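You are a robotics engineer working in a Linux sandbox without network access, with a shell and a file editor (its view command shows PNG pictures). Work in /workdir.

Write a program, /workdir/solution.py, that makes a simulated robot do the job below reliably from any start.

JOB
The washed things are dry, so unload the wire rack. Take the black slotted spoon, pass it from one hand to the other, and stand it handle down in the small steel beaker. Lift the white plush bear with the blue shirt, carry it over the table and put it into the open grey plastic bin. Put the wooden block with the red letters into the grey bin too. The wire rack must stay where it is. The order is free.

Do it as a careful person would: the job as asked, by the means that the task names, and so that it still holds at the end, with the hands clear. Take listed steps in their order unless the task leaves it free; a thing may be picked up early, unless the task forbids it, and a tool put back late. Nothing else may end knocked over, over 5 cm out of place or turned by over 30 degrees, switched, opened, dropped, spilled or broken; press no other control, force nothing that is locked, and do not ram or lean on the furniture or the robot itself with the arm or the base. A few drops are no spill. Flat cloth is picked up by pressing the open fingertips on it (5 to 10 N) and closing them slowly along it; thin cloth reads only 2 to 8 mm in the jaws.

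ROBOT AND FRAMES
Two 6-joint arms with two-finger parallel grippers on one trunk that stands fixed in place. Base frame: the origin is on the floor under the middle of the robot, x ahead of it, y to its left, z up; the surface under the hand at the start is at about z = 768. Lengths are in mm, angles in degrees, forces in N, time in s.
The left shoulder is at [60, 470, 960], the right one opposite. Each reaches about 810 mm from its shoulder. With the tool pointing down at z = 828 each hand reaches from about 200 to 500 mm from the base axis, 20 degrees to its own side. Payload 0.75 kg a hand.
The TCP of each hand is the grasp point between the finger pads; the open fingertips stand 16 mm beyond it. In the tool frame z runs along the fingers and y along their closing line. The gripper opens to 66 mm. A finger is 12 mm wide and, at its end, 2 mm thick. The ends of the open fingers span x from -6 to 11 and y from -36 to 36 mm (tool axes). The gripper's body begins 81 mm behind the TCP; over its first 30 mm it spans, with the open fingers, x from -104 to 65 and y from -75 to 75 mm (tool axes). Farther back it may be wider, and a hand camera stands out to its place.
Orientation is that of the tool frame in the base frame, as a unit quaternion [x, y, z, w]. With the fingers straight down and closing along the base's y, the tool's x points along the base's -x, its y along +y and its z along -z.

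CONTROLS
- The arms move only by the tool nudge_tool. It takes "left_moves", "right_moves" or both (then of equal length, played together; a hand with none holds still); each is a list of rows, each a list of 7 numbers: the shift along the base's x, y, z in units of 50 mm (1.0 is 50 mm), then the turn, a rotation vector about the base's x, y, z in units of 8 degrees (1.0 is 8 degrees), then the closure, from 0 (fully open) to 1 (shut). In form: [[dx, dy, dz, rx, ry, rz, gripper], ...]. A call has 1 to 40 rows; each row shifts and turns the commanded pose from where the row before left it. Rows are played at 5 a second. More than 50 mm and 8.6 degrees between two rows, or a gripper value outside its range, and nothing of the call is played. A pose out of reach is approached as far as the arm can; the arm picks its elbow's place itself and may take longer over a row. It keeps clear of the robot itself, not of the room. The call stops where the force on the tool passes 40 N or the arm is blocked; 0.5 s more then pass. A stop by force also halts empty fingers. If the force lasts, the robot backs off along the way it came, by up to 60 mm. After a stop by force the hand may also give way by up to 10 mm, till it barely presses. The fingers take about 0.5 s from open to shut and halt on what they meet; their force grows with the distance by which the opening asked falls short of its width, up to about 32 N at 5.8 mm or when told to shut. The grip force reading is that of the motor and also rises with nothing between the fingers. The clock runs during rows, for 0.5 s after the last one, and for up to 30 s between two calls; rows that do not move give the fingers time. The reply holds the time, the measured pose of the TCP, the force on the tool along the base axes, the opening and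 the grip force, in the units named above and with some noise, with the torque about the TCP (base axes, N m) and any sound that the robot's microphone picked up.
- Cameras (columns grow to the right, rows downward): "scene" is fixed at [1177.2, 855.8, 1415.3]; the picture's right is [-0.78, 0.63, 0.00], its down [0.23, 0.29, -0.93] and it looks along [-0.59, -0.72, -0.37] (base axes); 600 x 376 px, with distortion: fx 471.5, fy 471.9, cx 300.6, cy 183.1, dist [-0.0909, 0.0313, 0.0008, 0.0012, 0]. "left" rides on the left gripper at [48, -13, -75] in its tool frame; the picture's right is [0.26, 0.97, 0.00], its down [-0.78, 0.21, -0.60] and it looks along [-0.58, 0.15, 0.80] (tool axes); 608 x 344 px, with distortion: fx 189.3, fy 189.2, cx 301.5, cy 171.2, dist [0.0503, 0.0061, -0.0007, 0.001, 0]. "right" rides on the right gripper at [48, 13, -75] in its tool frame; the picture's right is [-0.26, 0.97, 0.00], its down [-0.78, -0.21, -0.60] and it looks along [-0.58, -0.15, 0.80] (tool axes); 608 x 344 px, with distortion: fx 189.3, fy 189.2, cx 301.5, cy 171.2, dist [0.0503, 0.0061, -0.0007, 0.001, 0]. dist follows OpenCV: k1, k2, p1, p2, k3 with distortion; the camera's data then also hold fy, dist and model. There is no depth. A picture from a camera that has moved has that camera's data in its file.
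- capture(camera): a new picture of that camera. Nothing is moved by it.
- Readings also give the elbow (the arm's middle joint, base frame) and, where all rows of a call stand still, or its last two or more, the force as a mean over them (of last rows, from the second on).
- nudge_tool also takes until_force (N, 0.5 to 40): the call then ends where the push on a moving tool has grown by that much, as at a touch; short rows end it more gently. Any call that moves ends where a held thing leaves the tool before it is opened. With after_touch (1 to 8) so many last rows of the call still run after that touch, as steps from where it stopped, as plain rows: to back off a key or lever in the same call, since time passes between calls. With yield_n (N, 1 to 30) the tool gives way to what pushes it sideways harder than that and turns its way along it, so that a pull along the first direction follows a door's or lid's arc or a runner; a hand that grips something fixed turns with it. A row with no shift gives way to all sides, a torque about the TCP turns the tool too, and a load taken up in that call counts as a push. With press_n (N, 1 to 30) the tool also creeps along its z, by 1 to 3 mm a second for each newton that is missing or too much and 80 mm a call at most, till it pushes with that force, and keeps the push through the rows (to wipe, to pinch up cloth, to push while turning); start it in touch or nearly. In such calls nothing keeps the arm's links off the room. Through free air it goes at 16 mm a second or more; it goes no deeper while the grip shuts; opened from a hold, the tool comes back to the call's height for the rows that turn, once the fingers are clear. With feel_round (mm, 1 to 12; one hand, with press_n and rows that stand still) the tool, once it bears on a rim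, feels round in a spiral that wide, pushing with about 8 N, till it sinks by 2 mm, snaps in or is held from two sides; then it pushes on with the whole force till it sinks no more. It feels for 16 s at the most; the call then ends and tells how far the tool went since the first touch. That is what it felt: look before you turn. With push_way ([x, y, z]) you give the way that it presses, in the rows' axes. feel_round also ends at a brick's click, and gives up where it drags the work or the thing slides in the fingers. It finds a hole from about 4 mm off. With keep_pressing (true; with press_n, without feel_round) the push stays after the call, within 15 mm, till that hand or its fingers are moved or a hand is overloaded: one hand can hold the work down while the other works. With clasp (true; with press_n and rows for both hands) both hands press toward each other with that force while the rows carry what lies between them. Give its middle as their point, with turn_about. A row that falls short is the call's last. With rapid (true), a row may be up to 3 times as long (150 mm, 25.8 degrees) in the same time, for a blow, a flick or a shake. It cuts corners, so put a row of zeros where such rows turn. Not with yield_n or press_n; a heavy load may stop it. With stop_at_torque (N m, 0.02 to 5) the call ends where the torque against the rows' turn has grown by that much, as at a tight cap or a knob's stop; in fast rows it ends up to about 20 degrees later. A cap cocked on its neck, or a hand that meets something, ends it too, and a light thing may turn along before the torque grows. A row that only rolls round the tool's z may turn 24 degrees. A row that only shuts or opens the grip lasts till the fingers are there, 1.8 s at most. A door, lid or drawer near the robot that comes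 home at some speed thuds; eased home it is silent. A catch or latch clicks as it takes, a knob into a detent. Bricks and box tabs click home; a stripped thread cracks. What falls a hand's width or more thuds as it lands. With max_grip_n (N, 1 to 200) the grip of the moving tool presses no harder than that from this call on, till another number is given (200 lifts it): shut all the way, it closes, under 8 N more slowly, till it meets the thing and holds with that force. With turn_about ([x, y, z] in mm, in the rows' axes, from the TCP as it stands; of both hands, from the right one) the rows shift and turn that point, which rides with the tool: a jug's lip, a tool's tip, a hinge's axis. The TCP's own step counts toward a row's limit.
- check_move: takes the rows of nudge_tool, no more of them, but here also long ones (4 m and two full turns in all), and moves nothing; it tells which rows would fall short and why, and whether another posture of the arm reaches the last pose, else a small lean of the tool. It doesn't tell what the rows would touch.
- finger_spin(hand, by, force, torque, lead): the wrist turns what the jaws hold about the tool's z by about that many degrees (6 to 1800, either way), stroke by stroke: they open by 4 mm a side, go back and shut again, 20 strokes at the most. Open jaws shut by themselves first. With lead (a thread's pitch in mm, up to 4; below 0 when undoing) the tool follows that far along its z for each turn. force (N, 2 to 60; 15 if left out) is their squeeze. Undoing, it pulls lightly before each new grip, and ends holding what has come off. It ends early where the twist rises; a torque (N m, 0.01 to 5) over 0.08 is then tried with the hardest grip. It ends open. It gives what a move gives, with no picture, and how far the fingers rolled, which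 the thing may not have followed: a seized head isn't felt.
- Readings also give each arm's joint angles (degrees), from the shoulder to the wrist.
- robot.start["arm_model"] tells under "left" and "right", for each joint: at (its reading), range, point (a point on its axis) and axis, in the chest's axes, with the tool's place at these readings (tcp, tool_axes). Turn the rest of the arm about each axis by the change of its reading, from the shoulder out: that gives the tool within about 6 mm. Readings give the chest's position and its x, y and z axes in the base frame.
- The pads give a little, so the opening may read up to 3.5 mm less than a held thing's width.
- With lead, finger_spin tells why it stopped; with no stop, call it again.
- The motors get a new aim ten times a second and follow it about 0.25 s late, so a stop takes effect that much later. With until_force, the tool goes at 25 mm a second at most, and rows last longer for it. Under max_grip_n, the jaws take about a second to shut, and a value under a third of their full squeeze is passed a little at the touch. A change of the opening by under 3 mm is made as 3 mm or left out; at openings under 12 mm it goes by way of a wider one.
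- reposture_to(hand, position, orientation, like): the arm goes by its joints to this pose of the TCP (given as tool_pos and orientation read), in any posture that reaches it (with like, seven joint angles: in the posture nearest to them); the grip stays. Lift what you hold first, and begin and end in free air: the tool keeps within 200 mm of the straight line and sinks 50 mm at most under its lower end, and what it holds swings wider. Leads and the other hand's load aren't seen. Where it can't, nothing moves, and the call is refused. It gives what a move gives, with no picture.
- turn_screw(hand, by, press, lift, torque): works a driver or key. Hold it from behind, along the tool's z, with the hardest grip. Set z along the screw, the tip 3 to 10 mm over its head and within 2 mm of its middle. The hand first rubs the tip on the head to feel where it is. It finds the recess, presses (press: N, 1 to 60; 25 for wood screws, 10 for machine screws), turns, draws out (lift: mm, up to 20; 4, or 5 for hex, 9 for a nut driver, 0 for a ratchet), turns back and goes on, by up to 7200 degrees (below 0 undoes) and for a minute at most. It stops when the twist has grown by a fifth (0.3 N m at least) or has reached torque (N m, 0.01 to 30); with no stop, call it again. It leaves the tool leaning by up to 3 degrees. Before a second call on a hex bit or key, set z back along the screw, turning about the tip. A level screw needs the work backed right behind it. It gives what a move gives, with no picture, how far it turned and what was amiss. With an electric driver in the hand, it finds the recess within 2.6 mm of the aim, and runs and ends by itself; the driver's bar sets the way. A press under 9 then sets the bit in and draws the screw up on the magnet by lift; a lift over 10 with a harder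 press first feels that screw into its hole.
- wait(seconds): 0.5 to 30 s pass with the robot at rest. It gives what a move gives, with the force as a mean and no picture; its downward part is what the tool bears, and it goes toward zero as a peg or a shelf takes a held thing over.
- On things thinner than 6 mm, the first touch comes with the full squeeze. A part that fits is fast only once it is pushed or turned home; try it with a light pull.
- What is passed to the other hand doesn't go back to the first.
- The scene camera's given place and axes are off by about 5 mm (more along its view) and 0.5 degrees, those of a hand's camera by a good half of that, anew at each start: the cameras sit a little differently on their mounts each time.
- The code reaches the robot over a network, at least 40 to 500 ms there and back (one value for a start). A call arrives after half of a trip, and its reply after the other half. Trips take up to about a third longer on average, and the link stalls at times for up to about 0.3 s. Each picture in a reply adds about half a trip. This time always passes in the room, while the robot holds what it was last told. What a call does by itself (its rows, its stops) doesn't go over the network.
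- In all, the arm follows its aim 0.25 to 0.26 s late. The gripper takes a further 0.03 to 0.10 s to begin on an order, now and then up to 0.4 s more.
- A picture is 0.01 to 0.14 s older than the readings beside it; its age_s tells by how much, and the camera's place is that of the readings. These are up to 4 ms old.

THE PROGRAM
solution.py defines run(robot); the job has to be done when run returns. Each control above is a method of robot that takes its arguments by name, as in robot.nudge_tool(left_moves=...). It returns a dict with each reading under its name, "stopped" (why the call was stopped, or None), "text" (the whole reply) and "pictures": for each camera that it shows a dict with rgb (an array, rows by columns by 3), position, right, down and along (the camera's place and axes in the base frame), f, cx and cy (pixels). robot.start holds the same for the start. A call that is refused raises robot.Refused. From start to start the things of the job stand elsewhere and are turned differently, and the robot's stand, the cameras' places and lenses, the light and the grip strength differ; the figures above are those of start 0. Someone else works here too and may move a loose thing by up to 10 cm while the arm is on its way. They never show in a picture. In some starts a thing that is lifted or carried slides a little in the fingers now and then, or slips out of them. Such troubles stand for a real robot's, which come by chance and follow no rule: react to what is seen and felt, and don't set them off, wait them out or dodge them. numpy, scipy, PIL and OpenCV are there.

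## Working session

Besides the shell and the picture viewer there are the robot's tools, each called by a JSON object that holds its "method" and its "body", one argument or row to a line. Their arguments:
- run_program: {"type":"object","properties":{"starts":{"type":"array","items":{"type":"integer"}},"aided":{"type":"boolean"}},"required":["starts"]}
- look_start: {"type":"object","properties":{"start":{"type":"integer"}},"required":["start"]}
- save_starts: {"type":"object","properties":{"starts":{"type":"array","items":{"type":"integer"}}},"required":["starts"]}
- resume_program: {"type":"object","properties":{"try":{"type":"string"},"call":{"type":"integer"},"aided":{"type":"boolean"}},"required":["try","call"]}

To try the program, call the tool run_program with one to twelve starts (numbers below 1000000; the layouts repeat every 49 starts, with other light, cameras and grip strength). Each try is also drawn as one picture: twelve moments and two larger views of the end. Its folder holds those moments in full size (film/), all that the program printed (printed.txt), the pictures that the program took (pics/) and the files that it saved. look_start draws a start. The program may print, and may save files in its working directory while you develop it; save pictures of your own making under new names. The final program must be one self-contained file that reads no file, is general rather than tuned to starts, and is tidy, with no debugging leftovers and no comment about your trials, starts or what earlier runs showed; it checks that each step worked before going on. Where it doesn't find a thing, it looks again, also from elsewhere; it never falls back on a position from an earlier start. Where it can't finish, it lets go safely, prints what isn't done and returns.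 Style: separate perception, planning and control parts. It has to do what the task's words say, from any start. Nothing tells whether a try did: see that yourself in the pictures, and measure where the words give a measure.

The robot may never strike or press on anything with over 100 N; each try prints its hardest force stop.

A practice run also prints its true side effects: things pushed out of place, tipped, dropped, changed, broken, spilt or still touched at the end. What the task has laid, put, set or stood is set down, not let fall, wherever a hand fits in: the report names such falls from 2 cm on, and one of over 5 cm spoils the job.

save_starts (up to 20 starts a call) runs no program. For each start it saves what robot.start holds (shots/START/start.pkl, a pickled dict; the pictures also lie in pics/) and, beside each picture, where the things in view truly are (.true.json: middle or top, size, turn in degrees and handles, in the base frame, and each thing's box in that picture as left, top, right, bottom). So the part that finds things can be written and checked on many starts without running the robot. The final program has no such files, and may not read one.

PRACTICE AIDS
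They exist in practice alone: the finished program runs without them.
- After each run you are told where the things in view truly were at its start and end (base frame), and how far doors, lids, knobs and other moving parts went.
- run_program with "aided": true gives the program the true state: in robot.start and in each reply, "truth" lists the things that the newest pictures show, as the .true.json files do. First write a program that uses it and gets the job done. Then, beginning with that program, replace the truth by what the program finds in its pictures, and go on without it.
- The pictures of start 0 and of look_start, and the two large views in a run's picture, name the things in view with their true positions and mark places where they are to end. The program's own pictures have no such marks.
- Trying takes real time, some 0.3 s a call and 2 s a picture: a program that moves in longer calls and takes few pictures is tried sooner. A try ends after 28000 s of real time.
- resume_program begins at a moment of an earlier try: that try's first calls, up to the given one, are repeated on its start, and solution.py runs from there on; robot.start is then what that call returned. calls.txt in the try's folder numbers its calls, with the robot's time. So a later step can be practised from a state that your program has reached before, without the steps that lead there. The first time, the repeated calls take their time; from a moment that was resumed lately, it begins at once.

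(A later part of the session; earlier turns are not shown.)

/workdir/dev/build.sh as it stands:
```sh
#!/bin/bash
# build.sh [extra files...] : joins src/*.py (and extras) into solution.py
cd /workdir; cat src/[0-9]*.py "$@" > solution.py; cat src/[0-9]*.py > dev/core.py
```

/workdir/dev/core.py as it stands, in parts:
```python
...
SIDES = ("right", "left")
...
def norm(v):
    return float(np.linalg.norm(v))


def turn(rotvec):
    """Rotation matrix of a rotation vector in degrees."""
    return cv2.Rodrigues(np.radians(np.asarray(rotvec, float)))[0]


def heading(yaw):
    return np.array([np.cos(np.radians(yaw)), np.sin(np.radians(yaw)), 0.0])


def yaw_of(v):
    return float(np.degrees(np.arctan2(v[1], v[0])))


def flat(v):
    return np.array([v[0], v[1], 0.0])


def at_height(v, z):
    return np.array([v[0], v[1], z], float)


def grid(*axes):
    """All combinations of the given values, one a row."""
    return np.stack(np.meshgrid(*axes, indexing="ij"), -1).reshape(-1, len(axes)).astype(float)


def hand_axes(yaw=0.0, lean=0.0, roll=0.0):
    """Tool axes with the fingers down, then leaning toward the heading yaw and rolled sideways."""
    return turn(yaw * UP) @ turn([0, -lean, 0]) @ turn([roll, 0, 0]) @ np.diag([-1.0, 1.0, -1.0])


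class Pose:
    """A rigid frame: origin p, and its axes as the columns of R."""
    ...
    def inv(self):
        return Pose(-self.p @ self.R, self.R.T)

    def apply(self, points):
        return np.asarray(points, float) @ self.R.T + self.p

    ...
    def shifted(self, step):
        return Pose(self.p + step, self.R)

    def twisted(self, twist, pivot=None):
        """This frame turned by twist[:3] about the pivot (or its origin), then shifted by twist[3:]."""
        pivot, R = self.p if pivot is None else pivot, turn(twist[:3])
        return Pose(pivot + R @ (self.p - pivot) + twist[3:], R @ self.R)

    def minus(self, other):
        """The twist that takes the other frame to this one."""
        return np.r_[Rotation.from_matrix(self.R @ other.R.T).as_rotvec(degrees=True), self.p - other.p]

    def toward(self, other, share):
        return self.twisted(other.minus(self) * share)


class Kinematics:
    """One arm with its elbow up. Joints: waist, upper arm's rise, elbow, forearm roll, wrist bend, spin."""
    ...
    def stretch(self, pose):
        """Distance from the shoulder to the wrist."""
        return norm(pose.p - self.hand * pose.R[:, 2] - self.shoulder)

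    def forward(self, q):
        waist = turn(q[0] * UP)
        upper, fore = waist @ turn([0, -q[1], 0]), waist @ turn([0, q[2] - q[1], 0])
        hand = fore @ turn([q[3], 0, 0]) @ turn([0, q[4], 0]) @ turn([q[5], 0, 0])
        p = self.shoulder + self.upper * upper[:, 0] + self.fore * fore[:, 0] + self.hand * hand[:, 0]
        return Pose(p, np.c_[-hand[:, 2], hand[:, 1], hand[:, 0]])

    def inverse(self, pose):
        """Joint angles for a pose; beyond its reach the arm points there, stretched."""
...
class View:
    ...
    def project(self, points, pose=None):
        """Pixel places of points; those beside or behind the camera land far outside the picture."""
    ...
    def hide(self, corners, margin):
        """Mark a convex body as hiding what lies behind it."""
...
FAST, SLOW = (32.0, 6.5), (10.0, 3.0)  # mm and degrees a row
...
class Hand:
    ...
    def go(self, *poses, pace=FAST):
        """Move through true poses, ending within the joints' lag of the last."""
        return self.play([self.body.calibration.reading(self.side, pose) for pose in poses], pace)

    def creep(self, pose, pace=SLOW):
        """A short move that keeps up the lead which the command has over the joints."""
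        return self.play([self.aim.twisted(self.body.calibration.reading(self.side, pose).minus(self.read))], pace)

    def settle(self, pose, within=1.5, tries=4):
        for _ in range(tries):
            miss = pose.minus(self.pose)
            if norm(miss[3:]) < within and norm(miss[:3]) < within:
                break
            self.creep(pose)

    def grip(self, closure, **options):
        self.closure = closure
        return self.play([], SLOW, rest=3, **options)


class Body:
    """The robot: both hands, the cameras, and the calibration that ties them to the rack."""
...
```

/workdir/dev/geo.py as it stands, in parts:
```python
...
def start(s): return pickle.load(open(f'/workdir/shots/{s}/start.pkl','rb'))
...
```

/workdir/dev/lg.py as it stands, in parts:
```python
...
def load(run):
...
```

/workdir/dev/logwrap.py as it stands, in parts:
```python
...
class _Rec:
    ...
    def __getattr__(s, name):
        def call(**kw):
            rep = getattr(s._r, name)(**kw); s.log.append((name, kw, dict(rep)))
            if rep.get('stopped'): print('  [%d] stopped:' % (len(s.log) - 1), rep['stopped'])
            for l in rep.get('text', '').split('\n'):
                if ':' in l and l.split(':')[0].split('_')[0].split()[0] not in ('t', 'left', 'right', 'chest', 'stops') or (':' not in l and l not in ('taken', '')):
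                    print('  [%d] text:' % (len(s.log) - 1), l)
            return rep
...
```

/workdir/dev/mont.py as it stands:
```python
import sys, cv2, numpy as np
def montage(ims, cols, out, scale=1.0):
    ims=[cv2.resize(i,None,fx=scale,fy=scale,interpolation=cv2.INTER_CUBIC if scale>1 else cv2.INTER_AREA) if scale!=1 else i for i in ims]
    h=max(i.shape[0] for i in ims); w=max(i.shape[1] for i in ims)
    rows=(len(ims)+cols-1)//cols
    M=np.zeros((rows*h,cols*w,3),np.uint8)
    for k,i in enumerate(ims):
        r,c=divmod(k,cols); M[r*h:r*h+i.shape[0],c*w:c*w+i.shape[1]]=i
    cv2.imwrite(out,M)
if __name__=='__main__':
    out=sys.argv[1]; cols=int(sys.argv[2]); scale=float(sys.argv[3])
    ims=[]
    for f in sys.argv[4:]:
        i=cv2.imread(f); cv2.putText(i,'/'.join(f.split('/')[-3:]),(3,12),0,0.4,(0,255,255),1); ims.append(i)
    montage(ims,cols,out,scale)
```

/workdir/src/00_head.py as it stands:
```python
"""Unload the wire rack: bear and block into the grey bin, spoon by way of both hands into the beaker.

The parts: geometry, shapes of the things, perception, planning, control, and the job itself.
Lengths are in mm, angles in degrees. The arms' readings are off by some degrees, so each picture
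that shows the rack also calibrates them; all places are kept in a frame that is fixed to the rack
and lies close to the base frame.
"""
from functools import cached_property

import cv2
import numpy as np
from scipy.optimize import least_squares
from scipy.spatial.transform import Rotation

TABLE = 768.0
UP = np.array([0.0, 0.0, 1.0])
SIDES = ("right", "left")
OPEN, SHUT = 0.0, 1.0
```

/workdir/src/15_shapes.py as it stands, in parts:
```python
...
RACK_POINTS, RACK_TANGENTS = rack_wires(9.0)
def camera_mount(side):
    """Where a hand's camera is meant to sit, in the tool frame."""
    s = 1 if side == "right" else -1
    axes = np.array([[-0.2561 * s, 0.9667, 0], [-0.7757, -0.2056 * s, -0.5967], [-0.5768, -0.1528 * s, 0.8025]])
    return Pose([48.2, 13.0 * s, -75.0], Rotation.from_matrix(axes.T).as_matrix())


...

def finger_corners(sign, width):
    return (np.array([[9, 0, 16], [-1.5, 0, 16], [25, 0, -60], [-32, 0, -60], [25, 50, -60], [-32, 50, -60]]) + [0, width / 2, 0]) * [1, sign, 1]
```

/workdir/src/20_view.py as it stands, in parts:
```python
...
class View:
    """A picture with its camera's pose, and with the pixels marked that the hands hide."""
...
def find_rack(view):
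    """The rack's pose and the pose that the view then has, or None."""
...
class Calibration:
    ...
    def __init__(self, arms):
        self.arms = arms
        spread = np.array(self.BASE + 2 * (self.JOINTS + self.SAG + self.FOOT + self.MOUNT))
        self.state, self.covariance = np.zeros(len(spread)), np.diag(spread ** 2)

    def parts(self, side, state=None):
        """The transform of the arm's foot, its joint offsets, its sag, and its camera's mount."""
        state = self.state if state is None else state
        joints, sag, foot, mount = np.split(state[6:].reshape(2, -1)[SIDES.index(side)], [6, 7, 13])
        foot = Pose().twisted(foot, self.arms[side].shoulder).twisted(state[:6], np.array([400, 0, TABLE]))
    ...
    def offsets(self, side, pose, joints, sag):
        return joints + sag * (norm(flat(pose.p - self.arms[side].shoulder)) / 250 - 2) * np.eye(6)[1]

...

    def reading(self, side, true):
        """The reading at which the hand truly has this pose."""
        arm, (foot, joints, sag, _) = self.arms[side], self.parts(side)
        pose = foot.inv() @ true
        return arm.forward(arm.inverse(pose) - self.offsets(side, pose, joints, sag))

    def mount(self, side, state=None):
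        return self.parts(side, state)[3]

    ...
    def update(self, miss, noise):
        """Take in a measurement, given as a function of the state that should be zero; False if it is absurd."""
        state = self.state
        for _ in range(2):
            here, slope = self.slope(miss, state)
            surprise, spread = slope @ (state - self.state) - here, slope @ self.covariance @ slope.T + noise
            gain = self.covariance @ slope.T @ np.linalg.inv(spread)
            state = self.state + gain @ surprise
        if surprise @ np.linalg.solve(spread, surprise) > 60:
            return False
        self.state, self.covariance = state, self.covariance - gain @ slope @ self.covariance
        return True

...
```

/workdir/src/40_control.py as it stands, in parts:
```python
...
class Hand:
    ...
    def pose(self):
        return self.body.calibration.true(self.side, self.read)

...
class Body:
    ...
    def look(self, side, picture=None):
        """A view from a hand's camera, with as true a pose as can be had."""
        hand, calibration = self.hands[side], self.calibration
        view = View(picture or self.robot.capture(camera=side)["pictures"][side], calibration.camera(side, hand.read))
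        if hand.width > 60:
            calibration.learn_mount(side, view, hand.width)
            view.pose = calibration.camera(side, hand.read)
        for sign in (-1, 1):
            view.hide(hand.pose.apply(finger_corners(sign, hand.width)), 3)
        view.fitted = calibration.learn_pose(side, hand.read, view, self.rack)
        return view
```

View /workdir/runs/006_start36/film.png

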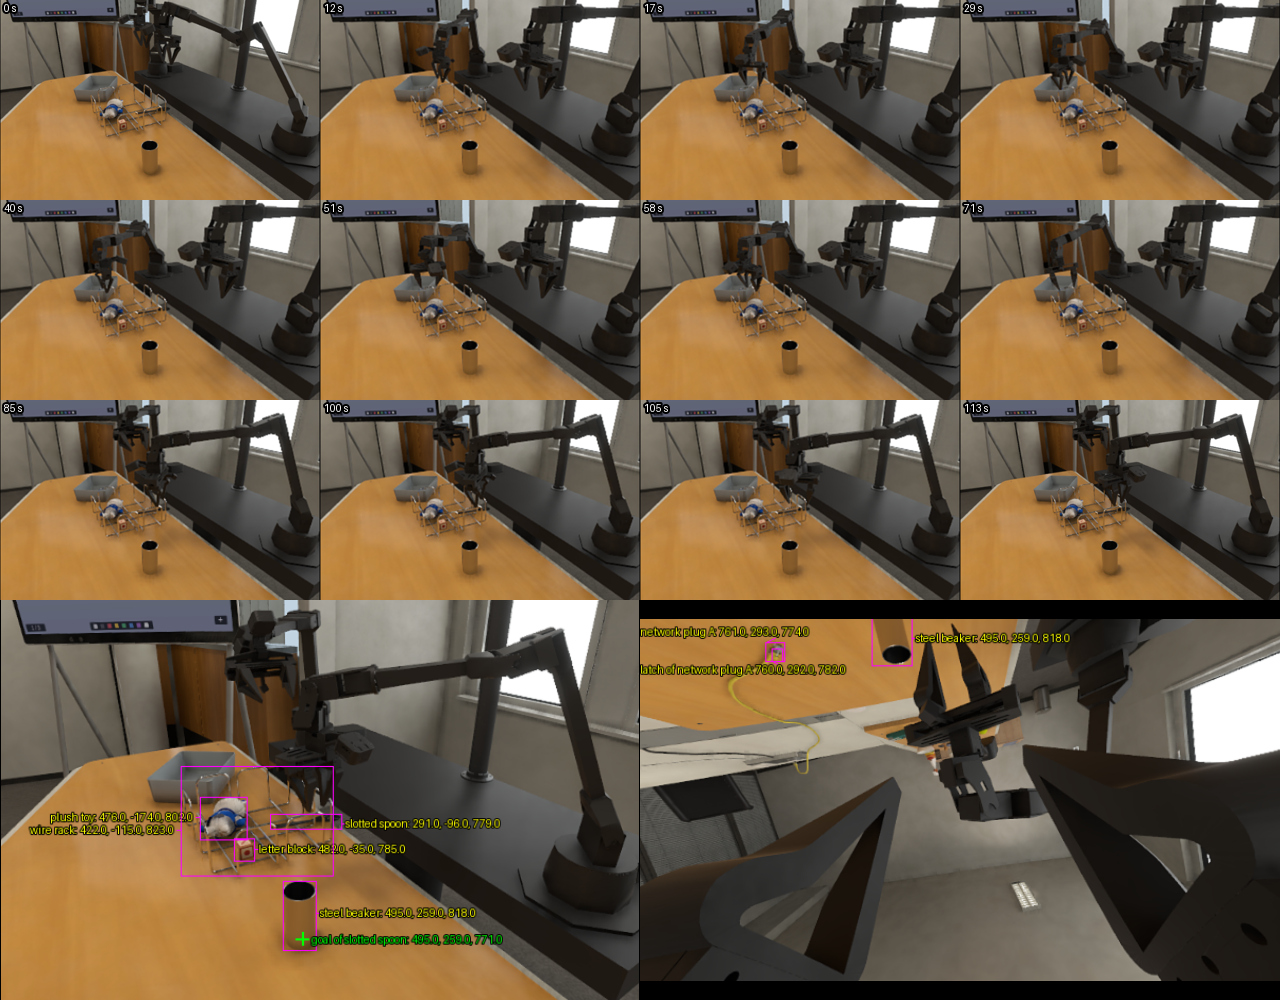

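```bash
cd /workdir && python - <<'E'
import re
s=open('src/15_shapes.py').read()
i=s.index('def finger_corners')
s=s[:i]+'''def gripper_parts(width):
    """Convex pieces that cover a gripper, each as its corners in the tool frame."""
    cuts = [grid([-1.5, 9], [0, 3], [16]), grid([-11, 14], [0, 12], [-9]),
            grid([-21, 21], [0, 22], [-22]), grid([-27, 27], [0, 29], [-40, -64])]
    finger = [np.r_[cuts[0], cuts[1]], np.concatenate(cuts[1:])]
    fingers = [(piece + [0, width / 2, 0]) * [1, sign, 1] for sign in (-1, 1) for piece in finger]
    rail, bracket = grid([-36, 28], [-80, 80], [-64, -100]), grid([-116, 0], [-32, 32], [-90, -135])
    wrist, camera = grid([-32, 32], [-32, 32], [-100, -225]), grid([20, 65], [-28, 28], [-66, -111])
    return fingers + [rail, bracket, wrist, camera]
'''
open('src/15_shapes.py','w').write(s)
s=open('src/40_control.py').read()
s=s.replace('''        for sign in (-1, 1):
            view.hide(hand.pose.apply(finger_corners(sign, hand.width)), 3)
''','''        for part in gripper_parts(hand.width)[:4]:
            view.hide(hand.pose.apply(part), 3)
''')
open('src/40_control.py','w').write(s)
E
dev/build.sh; python - <<'E'
import sys; sys.path.insert(0,'/workdir/dev')
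from lg import *
log,V=load('006_start36')
ims=[]
for v in [V[2],V[5],V[16],V[20],V[-3],V[-2],V[-1],V[-5]]:
    v.clear[:]=1
    for h,(p,w) in v.hands.items():
        for part in gripper_parts(w)[:4 if h==v.side else 9]: v.hide(p.apply(part),2)
    im=cv2.cvtColor((255*(v.rgb/255.)**.6).astype(np.uint8),4).copy()
    cs,_=cv2.findContours((v.clear<.5).astype(np.uint8),cv2.RETR_LIST,cv2.CHAIN_APPROX_NONE); cv2.drawContours(im,cs,-1,(0,255,0),1)
    ims.append(im)
montage(ims,2,'view/a.png')
E
```

```text
(no output)
```

View /workdir/view/a.png

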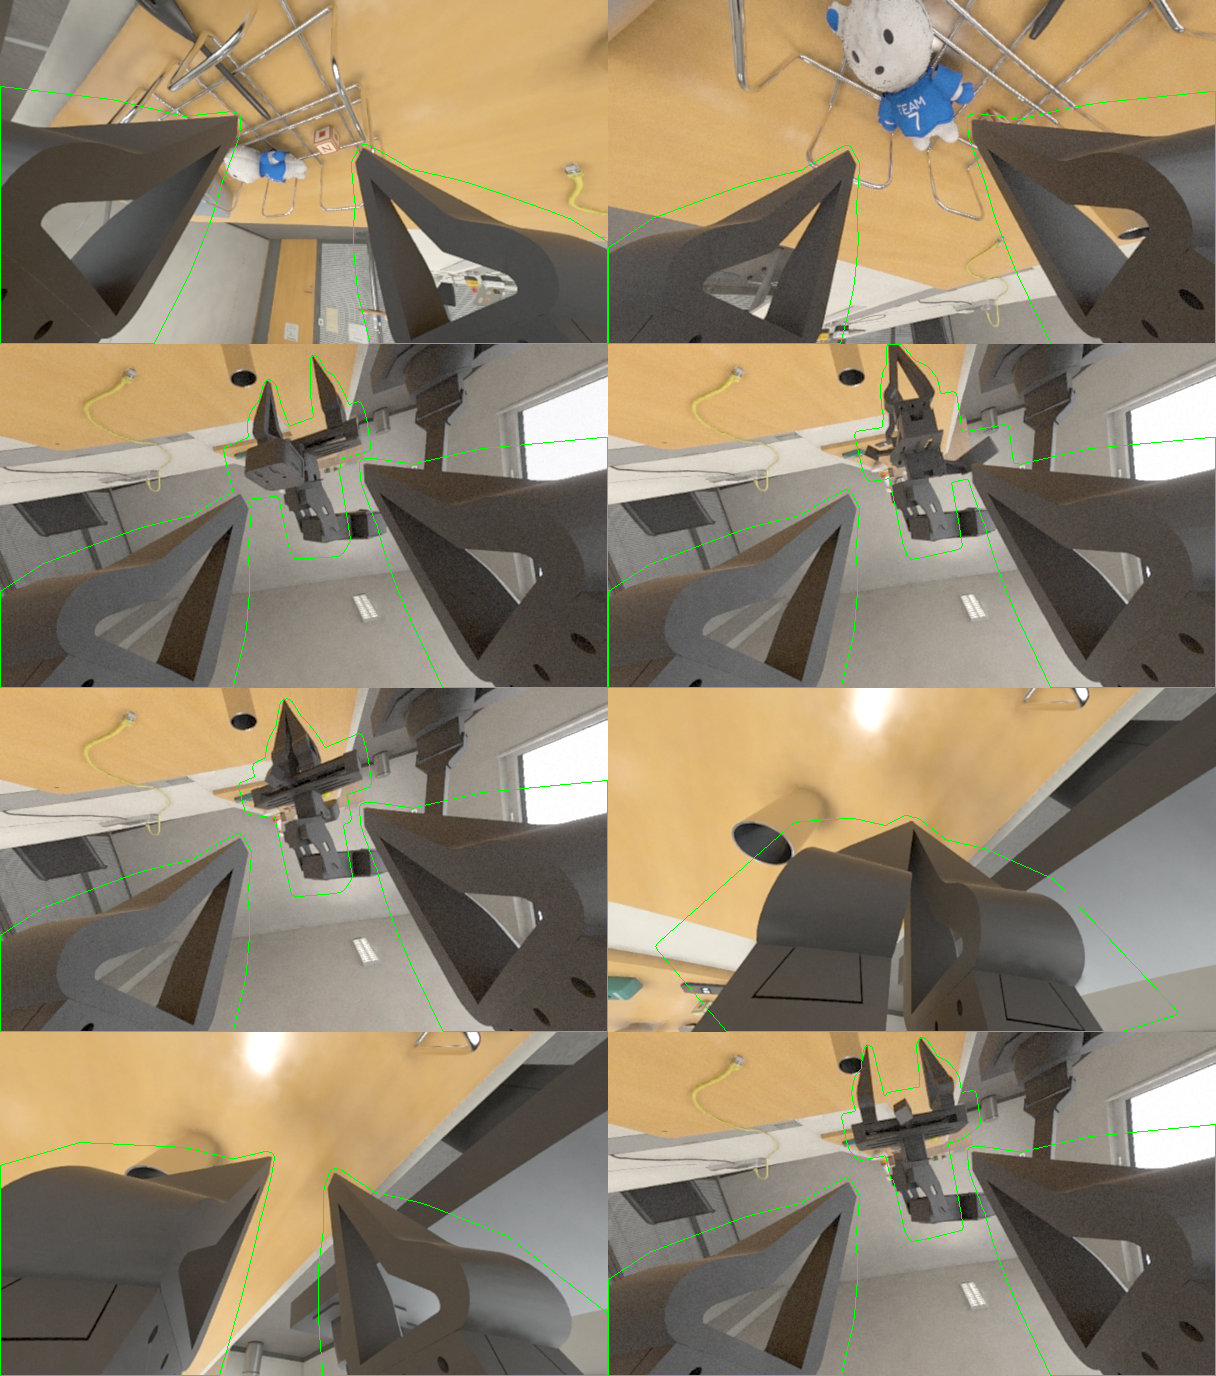

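```bash
cd /workdir && python - <<'E'
import re
s=open('src/15_shapes.py').read()
i=s.index('def gripper_parts')
s=s[:i]+'''def gripper_parts(width):
    """Convex pieces that cover a gripper, each as its corners in the tool frame; the fingers come first."""
    finger = np.r_[grid([-1.5, 9], [0, 3], [16]), grid([-11, 14], [0, 12], [-9]), grid([-21, 20], [0, 29], [-36, -64])]
    fingers = [(finger + [0, width / 2, 0]) * [1, sign, 1] for sign in (-1, 1)]
    rail, bracket = grid([-36, 28], [-80, 80], [-64, -100]), grid([-116, 0], [-32, 32], [-90, -135])
    wrist, camera = grid([-32, 32], [-32, 32], [-100, -225]), grid([20, 65], [-28, 28], [-66, -111])
    return fingers + [rail, bracket, wrist, camera]
'''
open('src/15_shapes.py','w').write(s)
s=open('src/40_control.py').read()
s=s.replace('[:4]','[:2]')
open('src/40_control.py','w').write(s)
E
dev/build.sh; python - <<'E'
import sys; sys.path.insert(0,'/workdir/dev')
from lg import *
log,V=load('006_start36')
ims=[]
for v in [V[2],V[5],V[-2],V[-1]]:
    v.clear[:]=1
    for h,(p,w) in v.hands.items():
        for part in gripper_parts(w)[:2 if h==v.side else 9]: v.hide(p.apply(part),3)
    im=cv2.cvtColor((255*(v.rgb/255.)**.6).astype(np.uint8),4).copy()
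    cs,_=cv2.findContours((v.clear<.5).astype(np.uint8),cv2.RETR_LIST,cv2.CHAIN_APPROX_NONE); cv2.drawContours(im,cs,-1,(0,255,0),1)
    ims.append(im)
montage(ims,2,'view/a.png')
E
```

```text
(no output)
```

View /workdir/view/a.png

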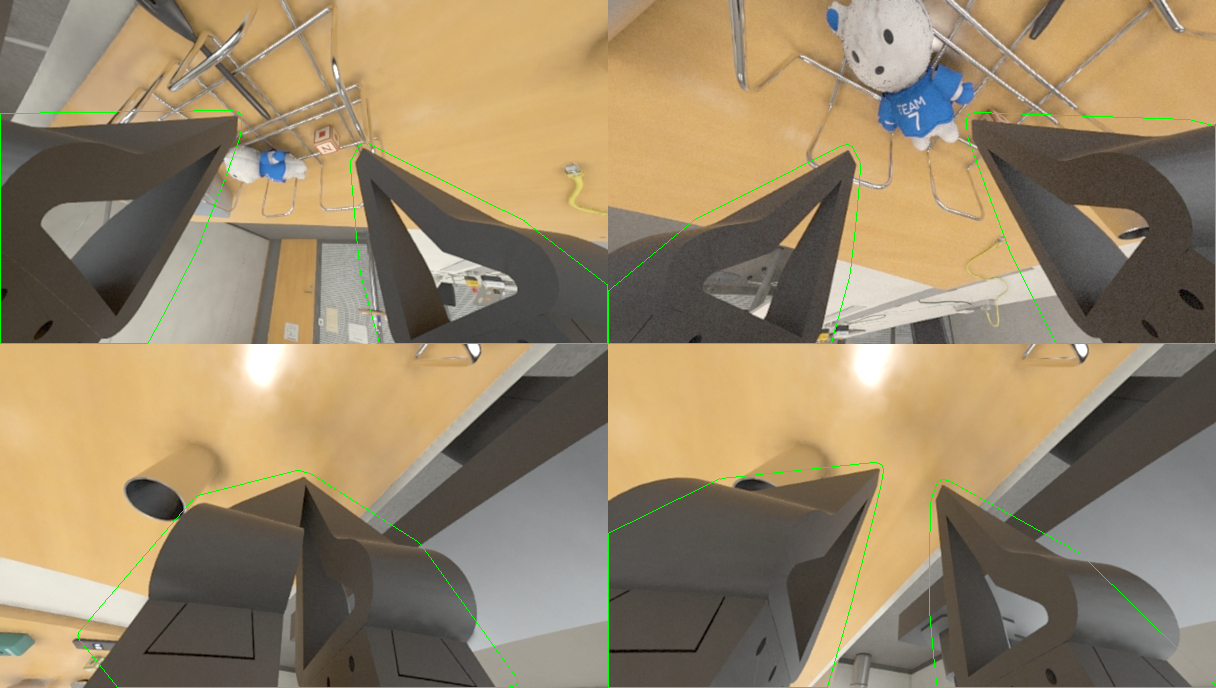

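```bash
cd /workdir && sed -i 's/grid(\[-21, 20\], \[0, 29\], \[-36, -64\])/grid([-21, 20], [0, 33], [-36, -64])/' src/15_shapes.py && dev/build.sh && cat > dev/lag.py <<'E'
import sys; sys.path.insert(0,'/workdir/dev')
from lg import *
np.set_printoptions(precision=2,suppress=True,linewidth=200)
def rd(rep,h): return Pose(rep[h+'_tool_pos'],Rotation.from_quat(rep[h+'_orientation']).as_matrix())
def lags(run):
    log=pickle.load(open('/workdir/runs/'+run+'/log.pkl','rb'))
    if isinstance(log,tuple): log=log[0]
    st=log[0][2]; K={h:Kinematics(st,h) for h in SIDES}; aim={h:rd(st,h) for h in SIDES}; last={h:K[h].inverse(aim[h]) for h in SIDES}; out=[]
    for i,(n,kw,rep) in enumerate(log[1:],1):
        if n!='nudge_tool': continue
        for h in SIDES:
            if h+'_moves' not in kw: continue
            qa0=K[h].inverse(aim[h]); qs=[qa0]
            for r in kw[h+'_moves']:
                r=np.array(r); aim[h]=aim[h].twisted(np.r_[r[3:6]*8,r[:3]*50]); qs.append(K[h].inverse(aim[h]))
            q=K[h].inverse(rd(rep,h)); qa=qs[-1]
            if rep['stopped'] or K[h].stretch(aim[h])>600: aim[h]=rd(rep,h)
            else: out.append((i,h,qa-q,q-last[h],qa-qa0,q,np.array(rep[h+'_wrist_force'])))
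            last[h]=q
    return out
if __name__=='__main__':
  for run in sys.argv[1:]:
    L=lags(run)
    for h in SIDES:
        A=[l for l in L if l[1]==h]
        if not A: continue
        lag=np.array([a[2] for a in A]); mv=np.array([a[3] for a in A])
        for j in range(6):
            s=''
            for name,m in (('big+',mv[:,j]>3),('small+',(mv[:,j]>.15)&(mv[:,j]<3)),('small-',(mv[:,j]<-.15)&(mv[:,j]>-3)),('big-',mv[:,j]<-3)):
                s+='  %s %5.2f+-%.2f(%2d)'%(name,lag[m,j].mean() if m.any() else 0,lag[m,j].std() if m.any() else 0,m.sum())
            print(run,h,j,s)
E
python dev/lag.py 006_start36 004_start0 005_start1 005_start9
```

```text
006_start36 right 0   big+ -0.06+-0.37( 5)  small+  0.63+-0.11( 5)  small- -0.20+-0.36( 6)  big- -0.04+-0.34( 7)
006_start36 right 1   big+  3.69+-0.85( 6)  small+  2.99+-1.12(19)  small-  1.17+-1.77( 4)  big-  0.60+-1.01( 7)
006_start36 right 2   big+  3.77+-1.83( 9)  small+  2.97+-1.59(15)  small-  1.99+-1.79( 8)  big-  1.46+-1.91( 7)
006_start36 right 3   big+  0.38+-1.62( 7)  small+ -0.11+-1.09( 8)  small- -0.62+-0.76(13)  big-  0.02+-0.75( 5)
006_start36 right 4   big+ -2.89+-1.00( 7)  small+ -2.03+-1.63( 6)  small- -3.01+-1.41(18)  big- -3.07+-2.16(10)
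006_start36 right 5   big+  0.49+-0.36( 5)  small+  0.59+-0.26( 7)  small-  0.20+-0.36( 7)  big- -0.50+-1.29(10)
006_start36 left 0   big+ -0.53+-0.02( 2)  small+ -0.13+-0.11( 2)  small- -0.01+-0.13( 4)  big- -0.56+-0.00( 1)
006_start36 left 1   big+  0.86+-0.16( 2)  small+  0.00+-0.00( 0)  small-  0.15+-0.29( 2)  big- -0.47+-0.06( 2)
006_start36 left 2   big+  0.42+-0.32( 2)  small+  0.04+-0.51( 4)  small-  0.13+-0.60( 4)  big- -0.45+-0.26( 2)
006_start36 left 3   big+  1.00+-0.13( 2)  small+ -0.10+-0.40( 8)  small-  0.71+-0.00( 1)  big-  0.88+-0.00( 1)
006_start36 left 4   big+ -1.46+-0.59( 2)  small+ -1.72+-0.76( 4)  small- -0.77+-0.73( 6)  big- -0.76+-0.01( 2)
006_start36 left 5   big+ -0.28+-0.39( 8)  small+  0.00+-0.00( 0)  small-  0.00+-0.00( 0)  big- -0.57+-0.42( 7)Traceback (most recent call last):
  File "/workdir/dev/lag.py", line 23, in <module>
    L=lags(run)
  File "/workdir/dev/lag.py", line 8, in lags
    st=log[0][2]; K={h:Kinematics(st,h) for h in SIDES}; aim={h:rd(st,h) for h in SIDES}; last={h:K[h].inverse(aim[h]) for h in SIDES}; out=[]
       ~~~~~~^^^
IndexError: tuple index out of range
```

```bash
cd /workdir && python - <<'E'
s=open('src/00_head.py').read()
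s=s.replace("from functools import cached_property\n","from functools import cached_property\nfrom itertools import product\n")
s=s.replace("from scipy.spatial.transform","from scipy.spatial import ConvexHull\nfrom scipy.spatial.transform")
open('src/00_head.py','w').write(s)
s=open('src/20_view.py').read()
s=s.replace('''        self.state, self.covariance = np.zeros(len(spread)), np.diag(spread ** 2)

    def parts(self, side, state=None):
        """The transform of the arm's foot, its joint offsets, its sag, and its camera's mount."""
        state = self.state if state is None else state
''','''        self.covariance = np.diag(spread ** 2)
        self.adopt(np.zeros(len(spread)))

    def adopt(self, state):
        self.state, self.adopted = state, {side: self.parts(side, state) for side in SIDES}

    def parts(self, side, state=None):
        """The transform of the arm's foot, its joint offsets, its sag, and its camera's mount."""
        if state is None:
            return self.adopted[side]
''')
s=s.replace('''    def reading(self, side, true):
        """The reading at which the hand truly has this pose."""
        arm, (foot, joints, sag, _) = self.arms[side], self.parts(side)
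        pose = foot.inv() @ true
        return arm.forward(arm.inverse(pose) - self.offsets(side, pose, joints, sag))
''','''    def joints(self, side, true):
        """The joint angles that are read where the hand truly has this pose."""
        foot, joints, sag, _ = self.parts(side)
        pose = foot.inv() @ true
        return self.arms[side].inverse(pose) - self.offsets(side, pose, joints, sag)

    def reading(self, side, true):
        return self.arms[side].forward(self.joints(side, true))
''')
s=s.replace('''        self.state, self.covariance = state, self.covariance - gain @ slope @ self.covariance
''','''        self.covariance = self.covariance - gain @ slope @ self.covariance
        self.adopt(state)
''')
open('src/20_view.py','w').write(s)
E
cat > src/30_plan.py <<'E'


# ---------------------------------------------------------------- planning

CRUISE = TABLE + 135  # what is above this passes over everything on the table
JOINT_LIMITS = np.array([[-120, 120], [13, 150], [31, 155], [-165, 165], [15, 121], [-168, 168]])
JOINT_MARGINS = np.array([20, 8, 22, 60, 20, 15, 30])[[0, 1, 2, 3, 4, 6]]


class Bulk:
    """The room that a gripper takes up, with what it holds, as convex pieces in the tool frame."""

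    def __init__(self, pieces):
        planes = [np.unique(ConvexHull(piece).equations.round(4), axis=0) for piece in pieces]
        self.corners, self.planes = np.concatenate(pieces), np.concatenate(planes)
        self.firsts = np.cumsum([0] + [len(some) for some in planes[:-1]])

    def lowest(self, pose):
        return pose.apply(self.corners)[:, 2].min()

    def gap(self, pose, obstacles):
        """The least distance to these points; below zero if one is inside."""
        local = pose.local(obstacles)
        local = local[((local > self.corners.min(0) - 40) & (local < self.corners.max(0) + 40)).all(1)]
        outside = local @ self.planes[:, :3].T + self.planes[:, 3]
        return np.maximum.reduceat(outside, self.firsts, axis=1).min(initial=40.0)


def backed(pose, distance):
    return pose.shifted(-distance * pose.R[:, 2])


def between(first, last, count):
    return [first.toward(last, share) for share in np.linspace(0, 1, count)]


class Planner:
    """Chooses poses that an arm reaches at ease and that keep its gripper off everything."""

    def __init__(self, calibration):
        self.calibration = calibration

    def strain(self, side, pose):
        """0 well within the joints' limits, 1 for each joint at its limit, infinite beyond."""
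        q = self.calibration.joints(side, pose)
        room = np.minimum(q - JOINT_LIMITS[:, 0], JOINT_LIMITS[:, 1] - q) / JOINT_MARGINS
        return np.inf if room.min() < 0 else float((np.maximum(1 - room, 0) ** 2).sum())

    def choose(self, side, options, bulk, obstacles, wanted=15.0):
        """The best of the options (cost, path), weighing strain and any gap under the wanted one."""
        best, least = None, np.inf
        for cost, path in sorted(options, key=lambda option: option[0]):
            if cost >= least:
                break
            cost += max(self.strain(side, pose) for pose in path)
            if cost < least:
                poses = [pose for ends in zip(path, path[1:]) for pose in between(*ends, 6)] or path
                gap = min(bulk.gap(pose, obstacles) for pose in poses)
                cost += 6 * max(1 - gap / wanted, 0) ** 2
                if cost < least and min(map(bulk.lowest, path)) > TABLE:
                    best, least, self.gap = path, cost, gap
        self.cost = least
        return best

    def approach(self, pose, bulk):
        """The pose from which the hand comes down to this one along its fingers."""
        return backed(pose, max(CRUISE - bulk.lowest(pose), 0) / max(-pose.R[2, 2], 0.6))

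    def route(self, side, first, last, bulk):
        """A way by the joints that sinks no lower than its ends or the cruising height."""
        arm, (foot, *_) = self.calibration.arms[side], self.calibration.parts(side)
        q_first, q_last = (arm.inverse(foot.inv() @ pose) for pose in (first, last))
        floor = min(bulk.lowest(first), bulk.lowest(last), CRUISE)
        count = int(max(abs(q_last - q_first).max() / 6, norm(last.p - first.p) / 29)) + 1
        poses = [foot @ arm.forward(q) for q in np.linspace(q_first, q_last, count + 1)[1:]]
        return [pose.shifted(UP * max(floor - bulk.lowest(pose), 0)) for pose in poses]

    def grasp(self, side, grips, width, obstacles, wanted=15.0):
        """Approach and grasp pose; each grip is (cost, point, yaw of the closing line, largest roll)."""
        bulk, options = Bulk(gripper_parts(width)), []
        for (cost, point, across, most), flip, lean in product(grips, (-90, 90), range(-48, 49, 8)):
            for roll in np.linspace(-most, most, 7):
                R = hand_axes(across + flip, lean, roll)
                pose = Pose(point - R @ PAD, R)
                pose = pose.shifted(UP * max(TABLE + 4 - bulk.lowest(pose), 0))
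                options.append((cost + (lean / 40) ** 2 + (roll / most) ** 2, [self.approach(pose, bulk), pose]))
        return self.choose(side, options, bulk, obstacles, wanted)
E
cat >> src/15_shapes.py <<'E'


PAD = np.array([3.0, 0.0, 5.0])  # the middle of the finger pads
E
cat > dev/ex3.py <<'E'

def lookpose(T,D,R,h,a=16):
    c=camera_mount(h).p; a=np.radians(a)
    ray=np.array([-np.sin(a),-0.07*np.sign(c[1]),np.cos(a)])
    return Pose(np.array(T)-R@(c+D*ray),R)
def run(robot):
    b=Body(robot); L,R=b.hands['left'],b.hands['right']; P=Planner(b.calibration)
    b.rack,_=find_rack(View(robot.start['pictures']['scene'])); rk=b.rack
    for h in SIDES: print(h,b.look(h,robot.start['pictures'][h]).fitted)
    T={}
    def truth(rep):
        for t in rep.get('truth') or []:
            if 'centre' in t:
                if t['name'] in T and np.abs(np.array(t['centre'])-T[t['name']]['centre']).max()>1.5 and t['name'][:3] not in('net','lat'): print('     truth',t['name'],t['centre'],t.get('yaw'),t.get('tilt'),t.get('corners'))
                T[t['name']]=t
    print(type(robot.start['truth']), str(robot.start['truth'])[:300])
    truth(robot.start)
    W=rk@Pose(at_height(T['wire rack']['centre'],TABLE),turn([0,0,T['wire rack']['yaw']+90])).inv()
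    def look(h):
        c0=b.calibration.camera(h,b.hands[h].read); v=b.look(h); print('  look',h,v.fitted,v.pose.minus(c0)); truth(robot.log[-1][2]); return v
    def scene():
        rep=robot.capture(camera='scene'); truth(rep)
    free=Bulk(gripper_parts(66))
    def travel(H,pose,bulk=free): H.go(*P.route(H.side,H.pose,pose,bulk))
    wires=rk.apply(RACK_POINTS)
    travel(L,lookpose(rk.apply([0,60,0]),320,hand_axes(-45,25),'left')); look('left')
    travel(L,Pose([330,330,1050],hand_axes()))
    travel(R,lookpose(rk.apply([40,-40,0]),300,hand_axes(0,10),'right')); look('right')
    def pick(H,grips,obst,width=66):
        H.grip(1-width/66)
        path=P.grasp(H.side,grips,width,obst); print('plan cost',P.cost,'gap',P.gap,b.calibration.joints(H.side,path[1]),path[1].R[:,2]*100)
        travel(H,path[0]); H.settle(path[0],3,2); look(H.side)
        near=backed(path[1],55); H.creep(near,(16,4)); H.settle(near,2,3); look(H.side)
        f0=H.force; H.creep(path[1]); print('  err',H.pose.minus(path[1])); H.settle(path[1],1.5,4); print('  err',H.pose.minus(path[1]),'df',H.force-f0); look(H.side)
        H.grip(SHUT); print('  width',H.width,robot.log[-1][2][H.side+'_grip_force'],H.force-f0); look(H.side)
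        return path
    # bear
    neck=rk.apply([57,-59,30]); 
    path=pick(R,[(0,neck,yaw_of(rk.R@[42,-22,0]),12)],wires)
    up=path[1].shifted(UP*40); R.go(up,pace=SLOW); print('  width',R.width); look('right'); scene()
    up=path[0]; R.go(up); print('  width',R.width); look('right'); scene()
    B=T['grey toy bin']; c=W.apply(B['centre']); by=B['yaw']+yaw_of(W.R[:,0]); print(B)
    long_=by+(0 if B['size'][0]>B['size'][1] else 90)
    axis=yaw_of(rk.R@[48,80,0]); d=(long_-axis+90)%180-90
    opts=[]
    for dd in (d,d+180,d-180):
        pose=path[1].twisted(np.r_[0,0,dd,flat(c-neck-turn([0,0,dd])@heading(axis)*0-12*heading(axis+dd))],neck)
        opts.append((abs(dd)/180,[pose.shifted(UP*130),pose]))
    pl=P.choose('right',opts,free,wires); 
    travel(R,pl[0]); print('  width',R.width); look('right'); scene()
    R.go(pl[1].shifted(UP*25)); R.creep(pl[1]); R.settle(pl[1],2,2); print('  width',R.width,R.pose.minus(pl[1])); look('right')
    R.grip(OPEN); R.go(pl[0]); look('right'); scene()
    # block
    blk=rk.apply([60,80,20]); y0=yaw_of(rk.R[:,0])
    path=pick(R,[(abs(e)/20,blk,y0+k+e,24) for k in (0,90) for e in (-12,0,12)],wires)
    R.go(path[0]); print('  width',R.width); look('right'); scene()
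    bulk=Bulk(gripper_parts(50))
    away=-np.sign((pl[1].p-c)@heading(long_))
    spot=at_height(c+heading(long_)*80*away+heading(long_+90)*46,TABLE+24)
    opts=[((l/30)**2,[Pose(spot+UP*130,hand_axes(long_+k,l)),Pose(spot,hand_axes(long_+k,l))]) for k in (0,180) for l in (-10,0,10)]
    pl=P.choose('right',opts,bulk,wires)
    travel(R,pl[0]); print('  width',R.width); look('right')
    R.go(pl[1].shifted(UP*25)); R.creep(pl[1]); R.settle(pl[1],2,2); print('  width',R.width,R.pose.minus(pl[1])); look('right')
    R.grip(0.3); R.go(pl[0]); R.grip(OPEN); look('right'); scene()
    # spoon
    sp=rk.apply([-70,25,17])
    path=pick(R,[(0,sp,y0+97,10)],wires,40)
    R.go(path[1].shifted([0,-3,15]),path[1].shifted([0,-12,40]),pace=SLOW); print('  width',R.width); look('right')
    R.go(path[1].shifted([0,-12,160])); print('  width',R.width); look('right'); scene()
    tool=Pose([400,-90,TABLE+190],hand_axes(-90,-25) if path[1].R[0,0]<0 else hand_axes(90,25))
    travel(R,tool); print('  width',R.width); look('right')
    head=R.pose@(path[1].inv()@Pose(rk.apply([-190,12,3])))
    for yaw,lean,D in [(-90,15,230),(-45,20,200),(0,20,200),(-120,20,200),(-90,45,200)]:
        p=lookpose(head.p,D,hand_axes(yaw,lean),'left'); print(P.strain('left',p))
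        if P.strain('left',p)<9: travel(L,p); look('left')
    scene()
E
dev/build.sh dev/ex3.py dev/logwrap.py; sed -i "s/l.split(':')\[0\].split('_')\[0\].split()\[0\] not in ('t', 'left', 'right', 'chest', 'stops')/l.split(':')[0].split('_')[0].split()[0] not in ('t', 'left', 'right', 'chest', 'stops', 'stopped')/" dev/logwrap.py; dev/build.sh dev/ex3.py dev/logwrap.py; python -c "import solution"
```

```text
(no output)
```

{"method": "run_program", "body": {
  "starts": [0],
  "aided": true
}}

```text
start 0: the program ran to its end; ended at 160 s after 98 calls; force stops 1, the hardest at 40 N; side effects: none; picture: runs/007_start0/film.png
truly, at the start (base frame, mm): slotted spoon middle [341.0, -96.0, 779.0], turned -84.0 degrees; steel beaker top [426.0, 205.0, 771.0], turned 82.0 degrees; plush toy middle [526.0, -174.0, 802.0]; grey toy bin top [567.0, -461.0, 772.0], turned -147.0 degrees; letter block middle [532.0, -35.0, 785.0], turned -90.0 degrees; steel beaker middle [426.0, 205.0, 818.0], turned 82.0 degrees; wire rack middle [472.0, -115.0, 823.0], turned -91.0 degrees; grey toy bin middle [567.0, -461.0, 805.0], turned -147.0 degrees
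truly, at the end (base frame, mm): slotted spoon middle [342.0, -134.0, 778.0], turned 100.0 degrees; steel beaker top [426.0, 205.0, 771.0], turned 82.0 degrees; plush toy middle [547.0, -466.0, 801.0]; letter block middle [667.0, -451.0, 789.0], turned 120.0 degrees; wire rack middle [479.0, -133.0, 823.0], turned -87.0 degrees; steel beaker middle [426.0, 205.0, 818.0], turned 82.0 degrees
truly, parts that move: latch of network plug A turns from 0 (shut) to 4 (open) degrees: -0 at the start, -0 to -0 on the way, -0 at the end
 46.5 -140. ] [ 27.4  26.7 -92.4]
  look right False [-0.  0.  0.  0. -0. -0.]
  look right False [ 0.   0.   0.   0.1 -0.1 -0. ]
  err [ 0.2  0.1 -0.   1.7 -0.5  0.3]
  err [-0.1 -0.3 -0.3  1.3  0.1 -0.6] df [ 8.   5.  -0.5]
  look right True [ 0.1  0.1  2.  -6.2  1.7  0.5]
     truth letter block [531.0, -48.0, 785.0] -93.0 0 None
  width 32.9 32.0 [ 0.3 -0.2 -1.1]
  look right True [-0.4 -0.3 -1.3 -0.4  8.1  1.4]
     truth slotted spoon [344.0, -105.0, 779.0] -92.0 98 None
     truth letter block [528.0, -34.0, 789.0] -88.0 14 None
     truth wire rack [482.0, -126.0, 823.0] -90.0 0 None
  width 32.9
  look right False [0. 0. 0. 0. 0. 0.]
     truth letter block [491.0, -75.0, 894.0] -88.0 12 None
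  width 32.9
  look right False [0. 0. 0. 0. 0. 0.]
     truth letter block [652.0, -457.0, 907.0] 123.0 26 None
  width 32.9 [-0.1 -1.7  0.1  5.9  0.5 11.6]
  look right False [0. 0. 0. 0. 0. 0.]
     truth letter block [663.0, -454.0, 795.0] 123.0 28 None
  [61] stopped: stopped in row 1 (right hand): the force on the tool passed its limit at 40 N (the readings are from after the stop); the commanded pose is now the measured one
  look right False [-0. -0.  0.  0.  0.  0.]
     truth plush toy [547.0, -466.0, 801.0] None None [[628.0, -428.0, 806.0], [595.0, -389.0, 799.0], [471.0, -485.0, 806.0], [520.0, -540.0, 805.0]]
     truth letter block [667.0, -451.0, 789.0] 120.0 0 None
     truth grey toy bin [568.0, -463.0, 805.0] -148.0 0 None
plan cost 0.46894560089060067 gap 12.597527859806519 [  45.9   32.    58.4    7.2   66.7 -144.9] [-14.4   4.5 -98.9]
  look right False [0. 0. 0. 0. 0. 0.]
  look right True [-0.1  0.1 -1.  -3.2  0.6  1.5]
  err [ 0.4 -0.5  0.   3.2  1.5  7.3]
  err [ 0.4 -0.4  0.   2.9  1.1  6.8] df [ 8.4  3.4 28.6]
  look right False [0. 0. 0. 0. 0. 0.]
     truth slotted spoon [343.0, -104.0, 793.0] -93.0 79 None
  width 0.0 25.0 [11.4  5.9 21. ]
  look right False [0. 0. 0. 0. 0. 0.]
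     truth slotted spoon [345.0, -127.0, 778.0] 106.0 94 None
  width 0.0
  look right False [0. 0. 0. 0. 0. 0.]
     truth slotted spoon [342.0, -134.0, 778.0] 100.0 94 None
     truth wire rack [479.0, -133.0, 823.0] -87.0 0 None
  width 0.0
  look right False [0. 0. 0. 0. 0. 0.]
  width 0.0
  look right False [0. 0. 0. 0. 0. 0.]
0.6434639379678444
  look left False [-0. -0. -0. -0.  0. -0.]
0.0
  look left False [-0.  0. -0. -0.  0. -0.]
0.23385667197882584
  look left False [-0. -0. -0.  0.  0. -0.]
inf
0.0
  look left False [-0.  0.  0.  0.  0. -0.]
```

```bash
cd /workdir && cat runs/007_start0/printed.txt | head -70 | cut -c1-260; cat > dev/sheet.py <<'E'
import sys; sys.path.insert(0,'/workdir/dev')
from lg import *
def wires(im,v,rack=None):
    for u in v.project((rack or v.rack).apply(RACK_POINTS)): cv2.circle(im,(int(u[0]*16),int(u[1]*16)),8,(0,255,0),-1,16,4)
if __name__=='__main__':
    log,V=load(sys.argv[1]); a,b=int(sys.argv[2]),int(sys.argv[3]); ims=[]
    for v in V[a:b]:
        im=cv2.cvtColor(v.rgb,4).copy()
        if len(sys.argv)>4: wires(im,v)
        cv2.putText(im,'%d %d %s %s'%(V.index(v),v.n,v.side,v.fitted),(3,338),0,.5,(0,255,255)); ims.append(im)
    montage(ims,3,'/workdir/view/a.png'); print(len(V))
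E
python dev/sheet.py 007_start0 3 18 w
```

```text
right True
left True
<class 'list'> [{'name': 'slotted spoon', 'centre': [341.0, -96.0, 779.0], 'size': [41.0, 12.0, 208.0], 'yaw': -84.0, 'tilt': 99, 'foot_top_z': [758.0, 801.0]}, {'name': 'steel beaker', 'top': [426.0, 205.0, 771.0], 'size': [32.0, 32.0], 'yaw': 82.0}, {'name':
  look left True [-0.3 -0.3 -0.3 -3.5 -0.4 -4.2]
  look right True [-0.1 -0.9  0.  -1.8 -4.2 -4.5]
plan cost 0.7343973816254279 gap 10.831878703266078 [ 31.5  38.   68.5   5.1  42.7 -34.5] [ 19.6  20.5 -95.9]
  look right True [ 0.1 -0.  -0.4  1.5  0.6  0.3]
  look right True [-0.7  0.4 -0.2  0.4  0.9  3.6]
  err [-0.2 -0.  -0.3  0.1 -2.2  2.4]
  err [-0.1 -0.2  0.1  1.  -0.8 -0.1] df [4.2 0.9 6.2]
  look right False [0. 0. 0. 0. 0. 0.]
     truth plush toy [529.0, -169.0, 800.0] None None [[588.0, -104.0, 816.0], [545.0, -79.0, 800.0], [466.0, -215.0, 795.0], [531.0, -248.0, 807.0]]
  width 11.8 29.2 [2.1 0.8 3.4]
  look right True [ 0.2  0.1 -0.8 -1.   1.1 -1.1]
     truth plush toy [531.0, -169.0, 801.0] None None [[592.0, -104.0, 821.0], [550.0, -78.0, 803.0], [466.0, -206.0, 795.0], [536.0, -242.0, 809.0]]
  width 11.8
  look right True [-0.   0.2 -0.3 -0.2  0.6  0.2]
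     truth plush toy [522.0, -175.0, 815.0] None None [[584.0, -110.0, 829.0], [540.0, -85.0, 813.0], [457.0, -213.0, 812.0], [528.0, -249.0, 824.0]]
  width 11.8
  look right True [ 0.3 -0.7  0.3 -0.5 -0.7 -1.1]
     truth plush toy [504.0, -196.0, 901.0] None None [[566.0, -131.0, 916.0], [522.0, -106.0, 900.0], [439.0, -234.0, 898.0], [509.0, -270.0, 910.0]]
{'name': 'grey toy bin', 'centre': [567.0, -461.0, 805.0], 'size': [260.0, 190.0, 75.0], 'yaw': -147.0, 'tilt': 0, 'foot_top_z': [768.0, 843.0]}
  width 11.6
  look right False [0. 0. 0. 0. 0. 0.]
     truth slotted spoon [344.0, -111.0, 779.0] -97.0 98 None
     truth plush toy [556.0, -464.0, 914.0] None None [[640.0, -432.0, 928.0], [611.0, -391.0, 912.0], [480.0, -471.0, 911.0], [529.0, -533.0, 922.0]]
     truth letter block [531.0, -50.0, 785.0] -95.0 0 None
     truth wire rack [480.0, -144.0, 823.0] -94.0 0 None
  width 11.6 [-0.2 -0.3  0.1 -0.9 -0.3 -0.6]
  look right False [0. 0. 0. 0. 0. 0.]
     truth plush toy [555.0, -464.0, 800.0] None None [[638.0, -434.0, 803.0], [612.0, -391.0, 802.0], [479.0, -471.0, 796.0], [529.0, -533.0, 810.0]]
  look right False [ 0. -0.  0. -0.  0.  0.]
     truth plush toy [551.0, -464.0, 801.0] None None [[636.0, -438.0, 809.0], [609.0, -395.0, 800.0], [473.0, -471.0, 805.0], [513.0, -533.0, 807.0]]
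plan cost 1.250187084688183 gap 10.869477759913849 [  43.2   23.9   43.5   -0.4   46.5 -140. ] [ 27.4  26.7 -92.4]
  look right False [-0.  0.  0.  0. -0. -0.]
  look right False [ 0.   0.   0.   0.1 -0.1 -0. ]
  err [ 0.2  0.1 -0.   1.7 -0.5  0.3]
  err [-0.1 -0.3 -0.3  1.3  0.1 -0.6] df [ 8.   5.  -0.5]
  look right True [ 0.1  0.1  2.  -6.2  1.7  0.5]
     truth letter block [531.0, -48.0, 785.0] -93.0 0 None
  width 32.9 32.0 [ 0.3 -0.2 -1.1]
  look right True [-0.4 -0.3 -1.3 -0.4  8.1  1.4]
     truth slotted spoon [344.0, -105.0, 779.0] -92.0 98 None
     truth letter block [528.0, -34.0, 789.0] -88.0 14 None
     truth wire rack [482.0, -126.0, 823.0] -90.0 0 None
  width 32.9
  look right False [0. 0. 0. 0. 0. 0.]
     truth letter block [491.0, -75.0, 894.0] -88.0 12 None
  width 32.9
  look right False [0. 0. 0. 0. 0. 0.]
     truth letter block [652.0, -457.0, 907.0] 123.0 26 None
  width 32.9 [-0.1 -1.7  0.1  5.9  0.5 11.6]
  look right False [0. 0. 0. 0. 0. 0.]
     truth letter block [663.0, -454.0, 795.0] 123.0 28 None
  [61] stopped: stopped in row 1 (right hand): the force on the tool passed its limit at 40 N (the readings are from after the stop); the commanded pose is now the measured one
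  look right False [-0. -0.  0.  0.  0.  0.]
     truth plush toy [547.0, -466.0, 801.0] None None [[628.0, -428.0, 806.0], [595.0, -389.0, 799.0], [471.0, -485.0, 806.0], [520.0, -540.0, 805.0]]
     truth letter block [667.0, -451.0, 789.0] 120.0 0 None
     truth grey toy bin [568.0, -463.0, 805.0] -148.0 0 None
plan cost 0.46894560089060067 gap 12.597527859806519 [  45.9   32.    58.4    7.2   66.7 -144.9] [-14.4   4.5 -98.9]
  look right False [0. 0. 0. 0. 0. 0.]
  look right True [-0.1  0.1 -1.  -3.2  0.6  1.5]
  err [ 0.4 -0.5  0.   3.2  1.5  7.3]
  err [ 0.4 -0.4  0.   2.9  1.1  6.8] df [ 8.4  3.4 28.6]
  look right False [0. 0. 0. 0. 0. 0.]
     truth slotted spoon [343.0, -104.0, 793.0] -93.0 79 None
  width 0.0 25.0 [11.4  5.9 21. ]
  look right False [0. 0. 0. 0. 0. 0.]
     truth slotted spoon [345.0, -127.0, 778.0] 106.0 94 None
  width 0.0
32
```

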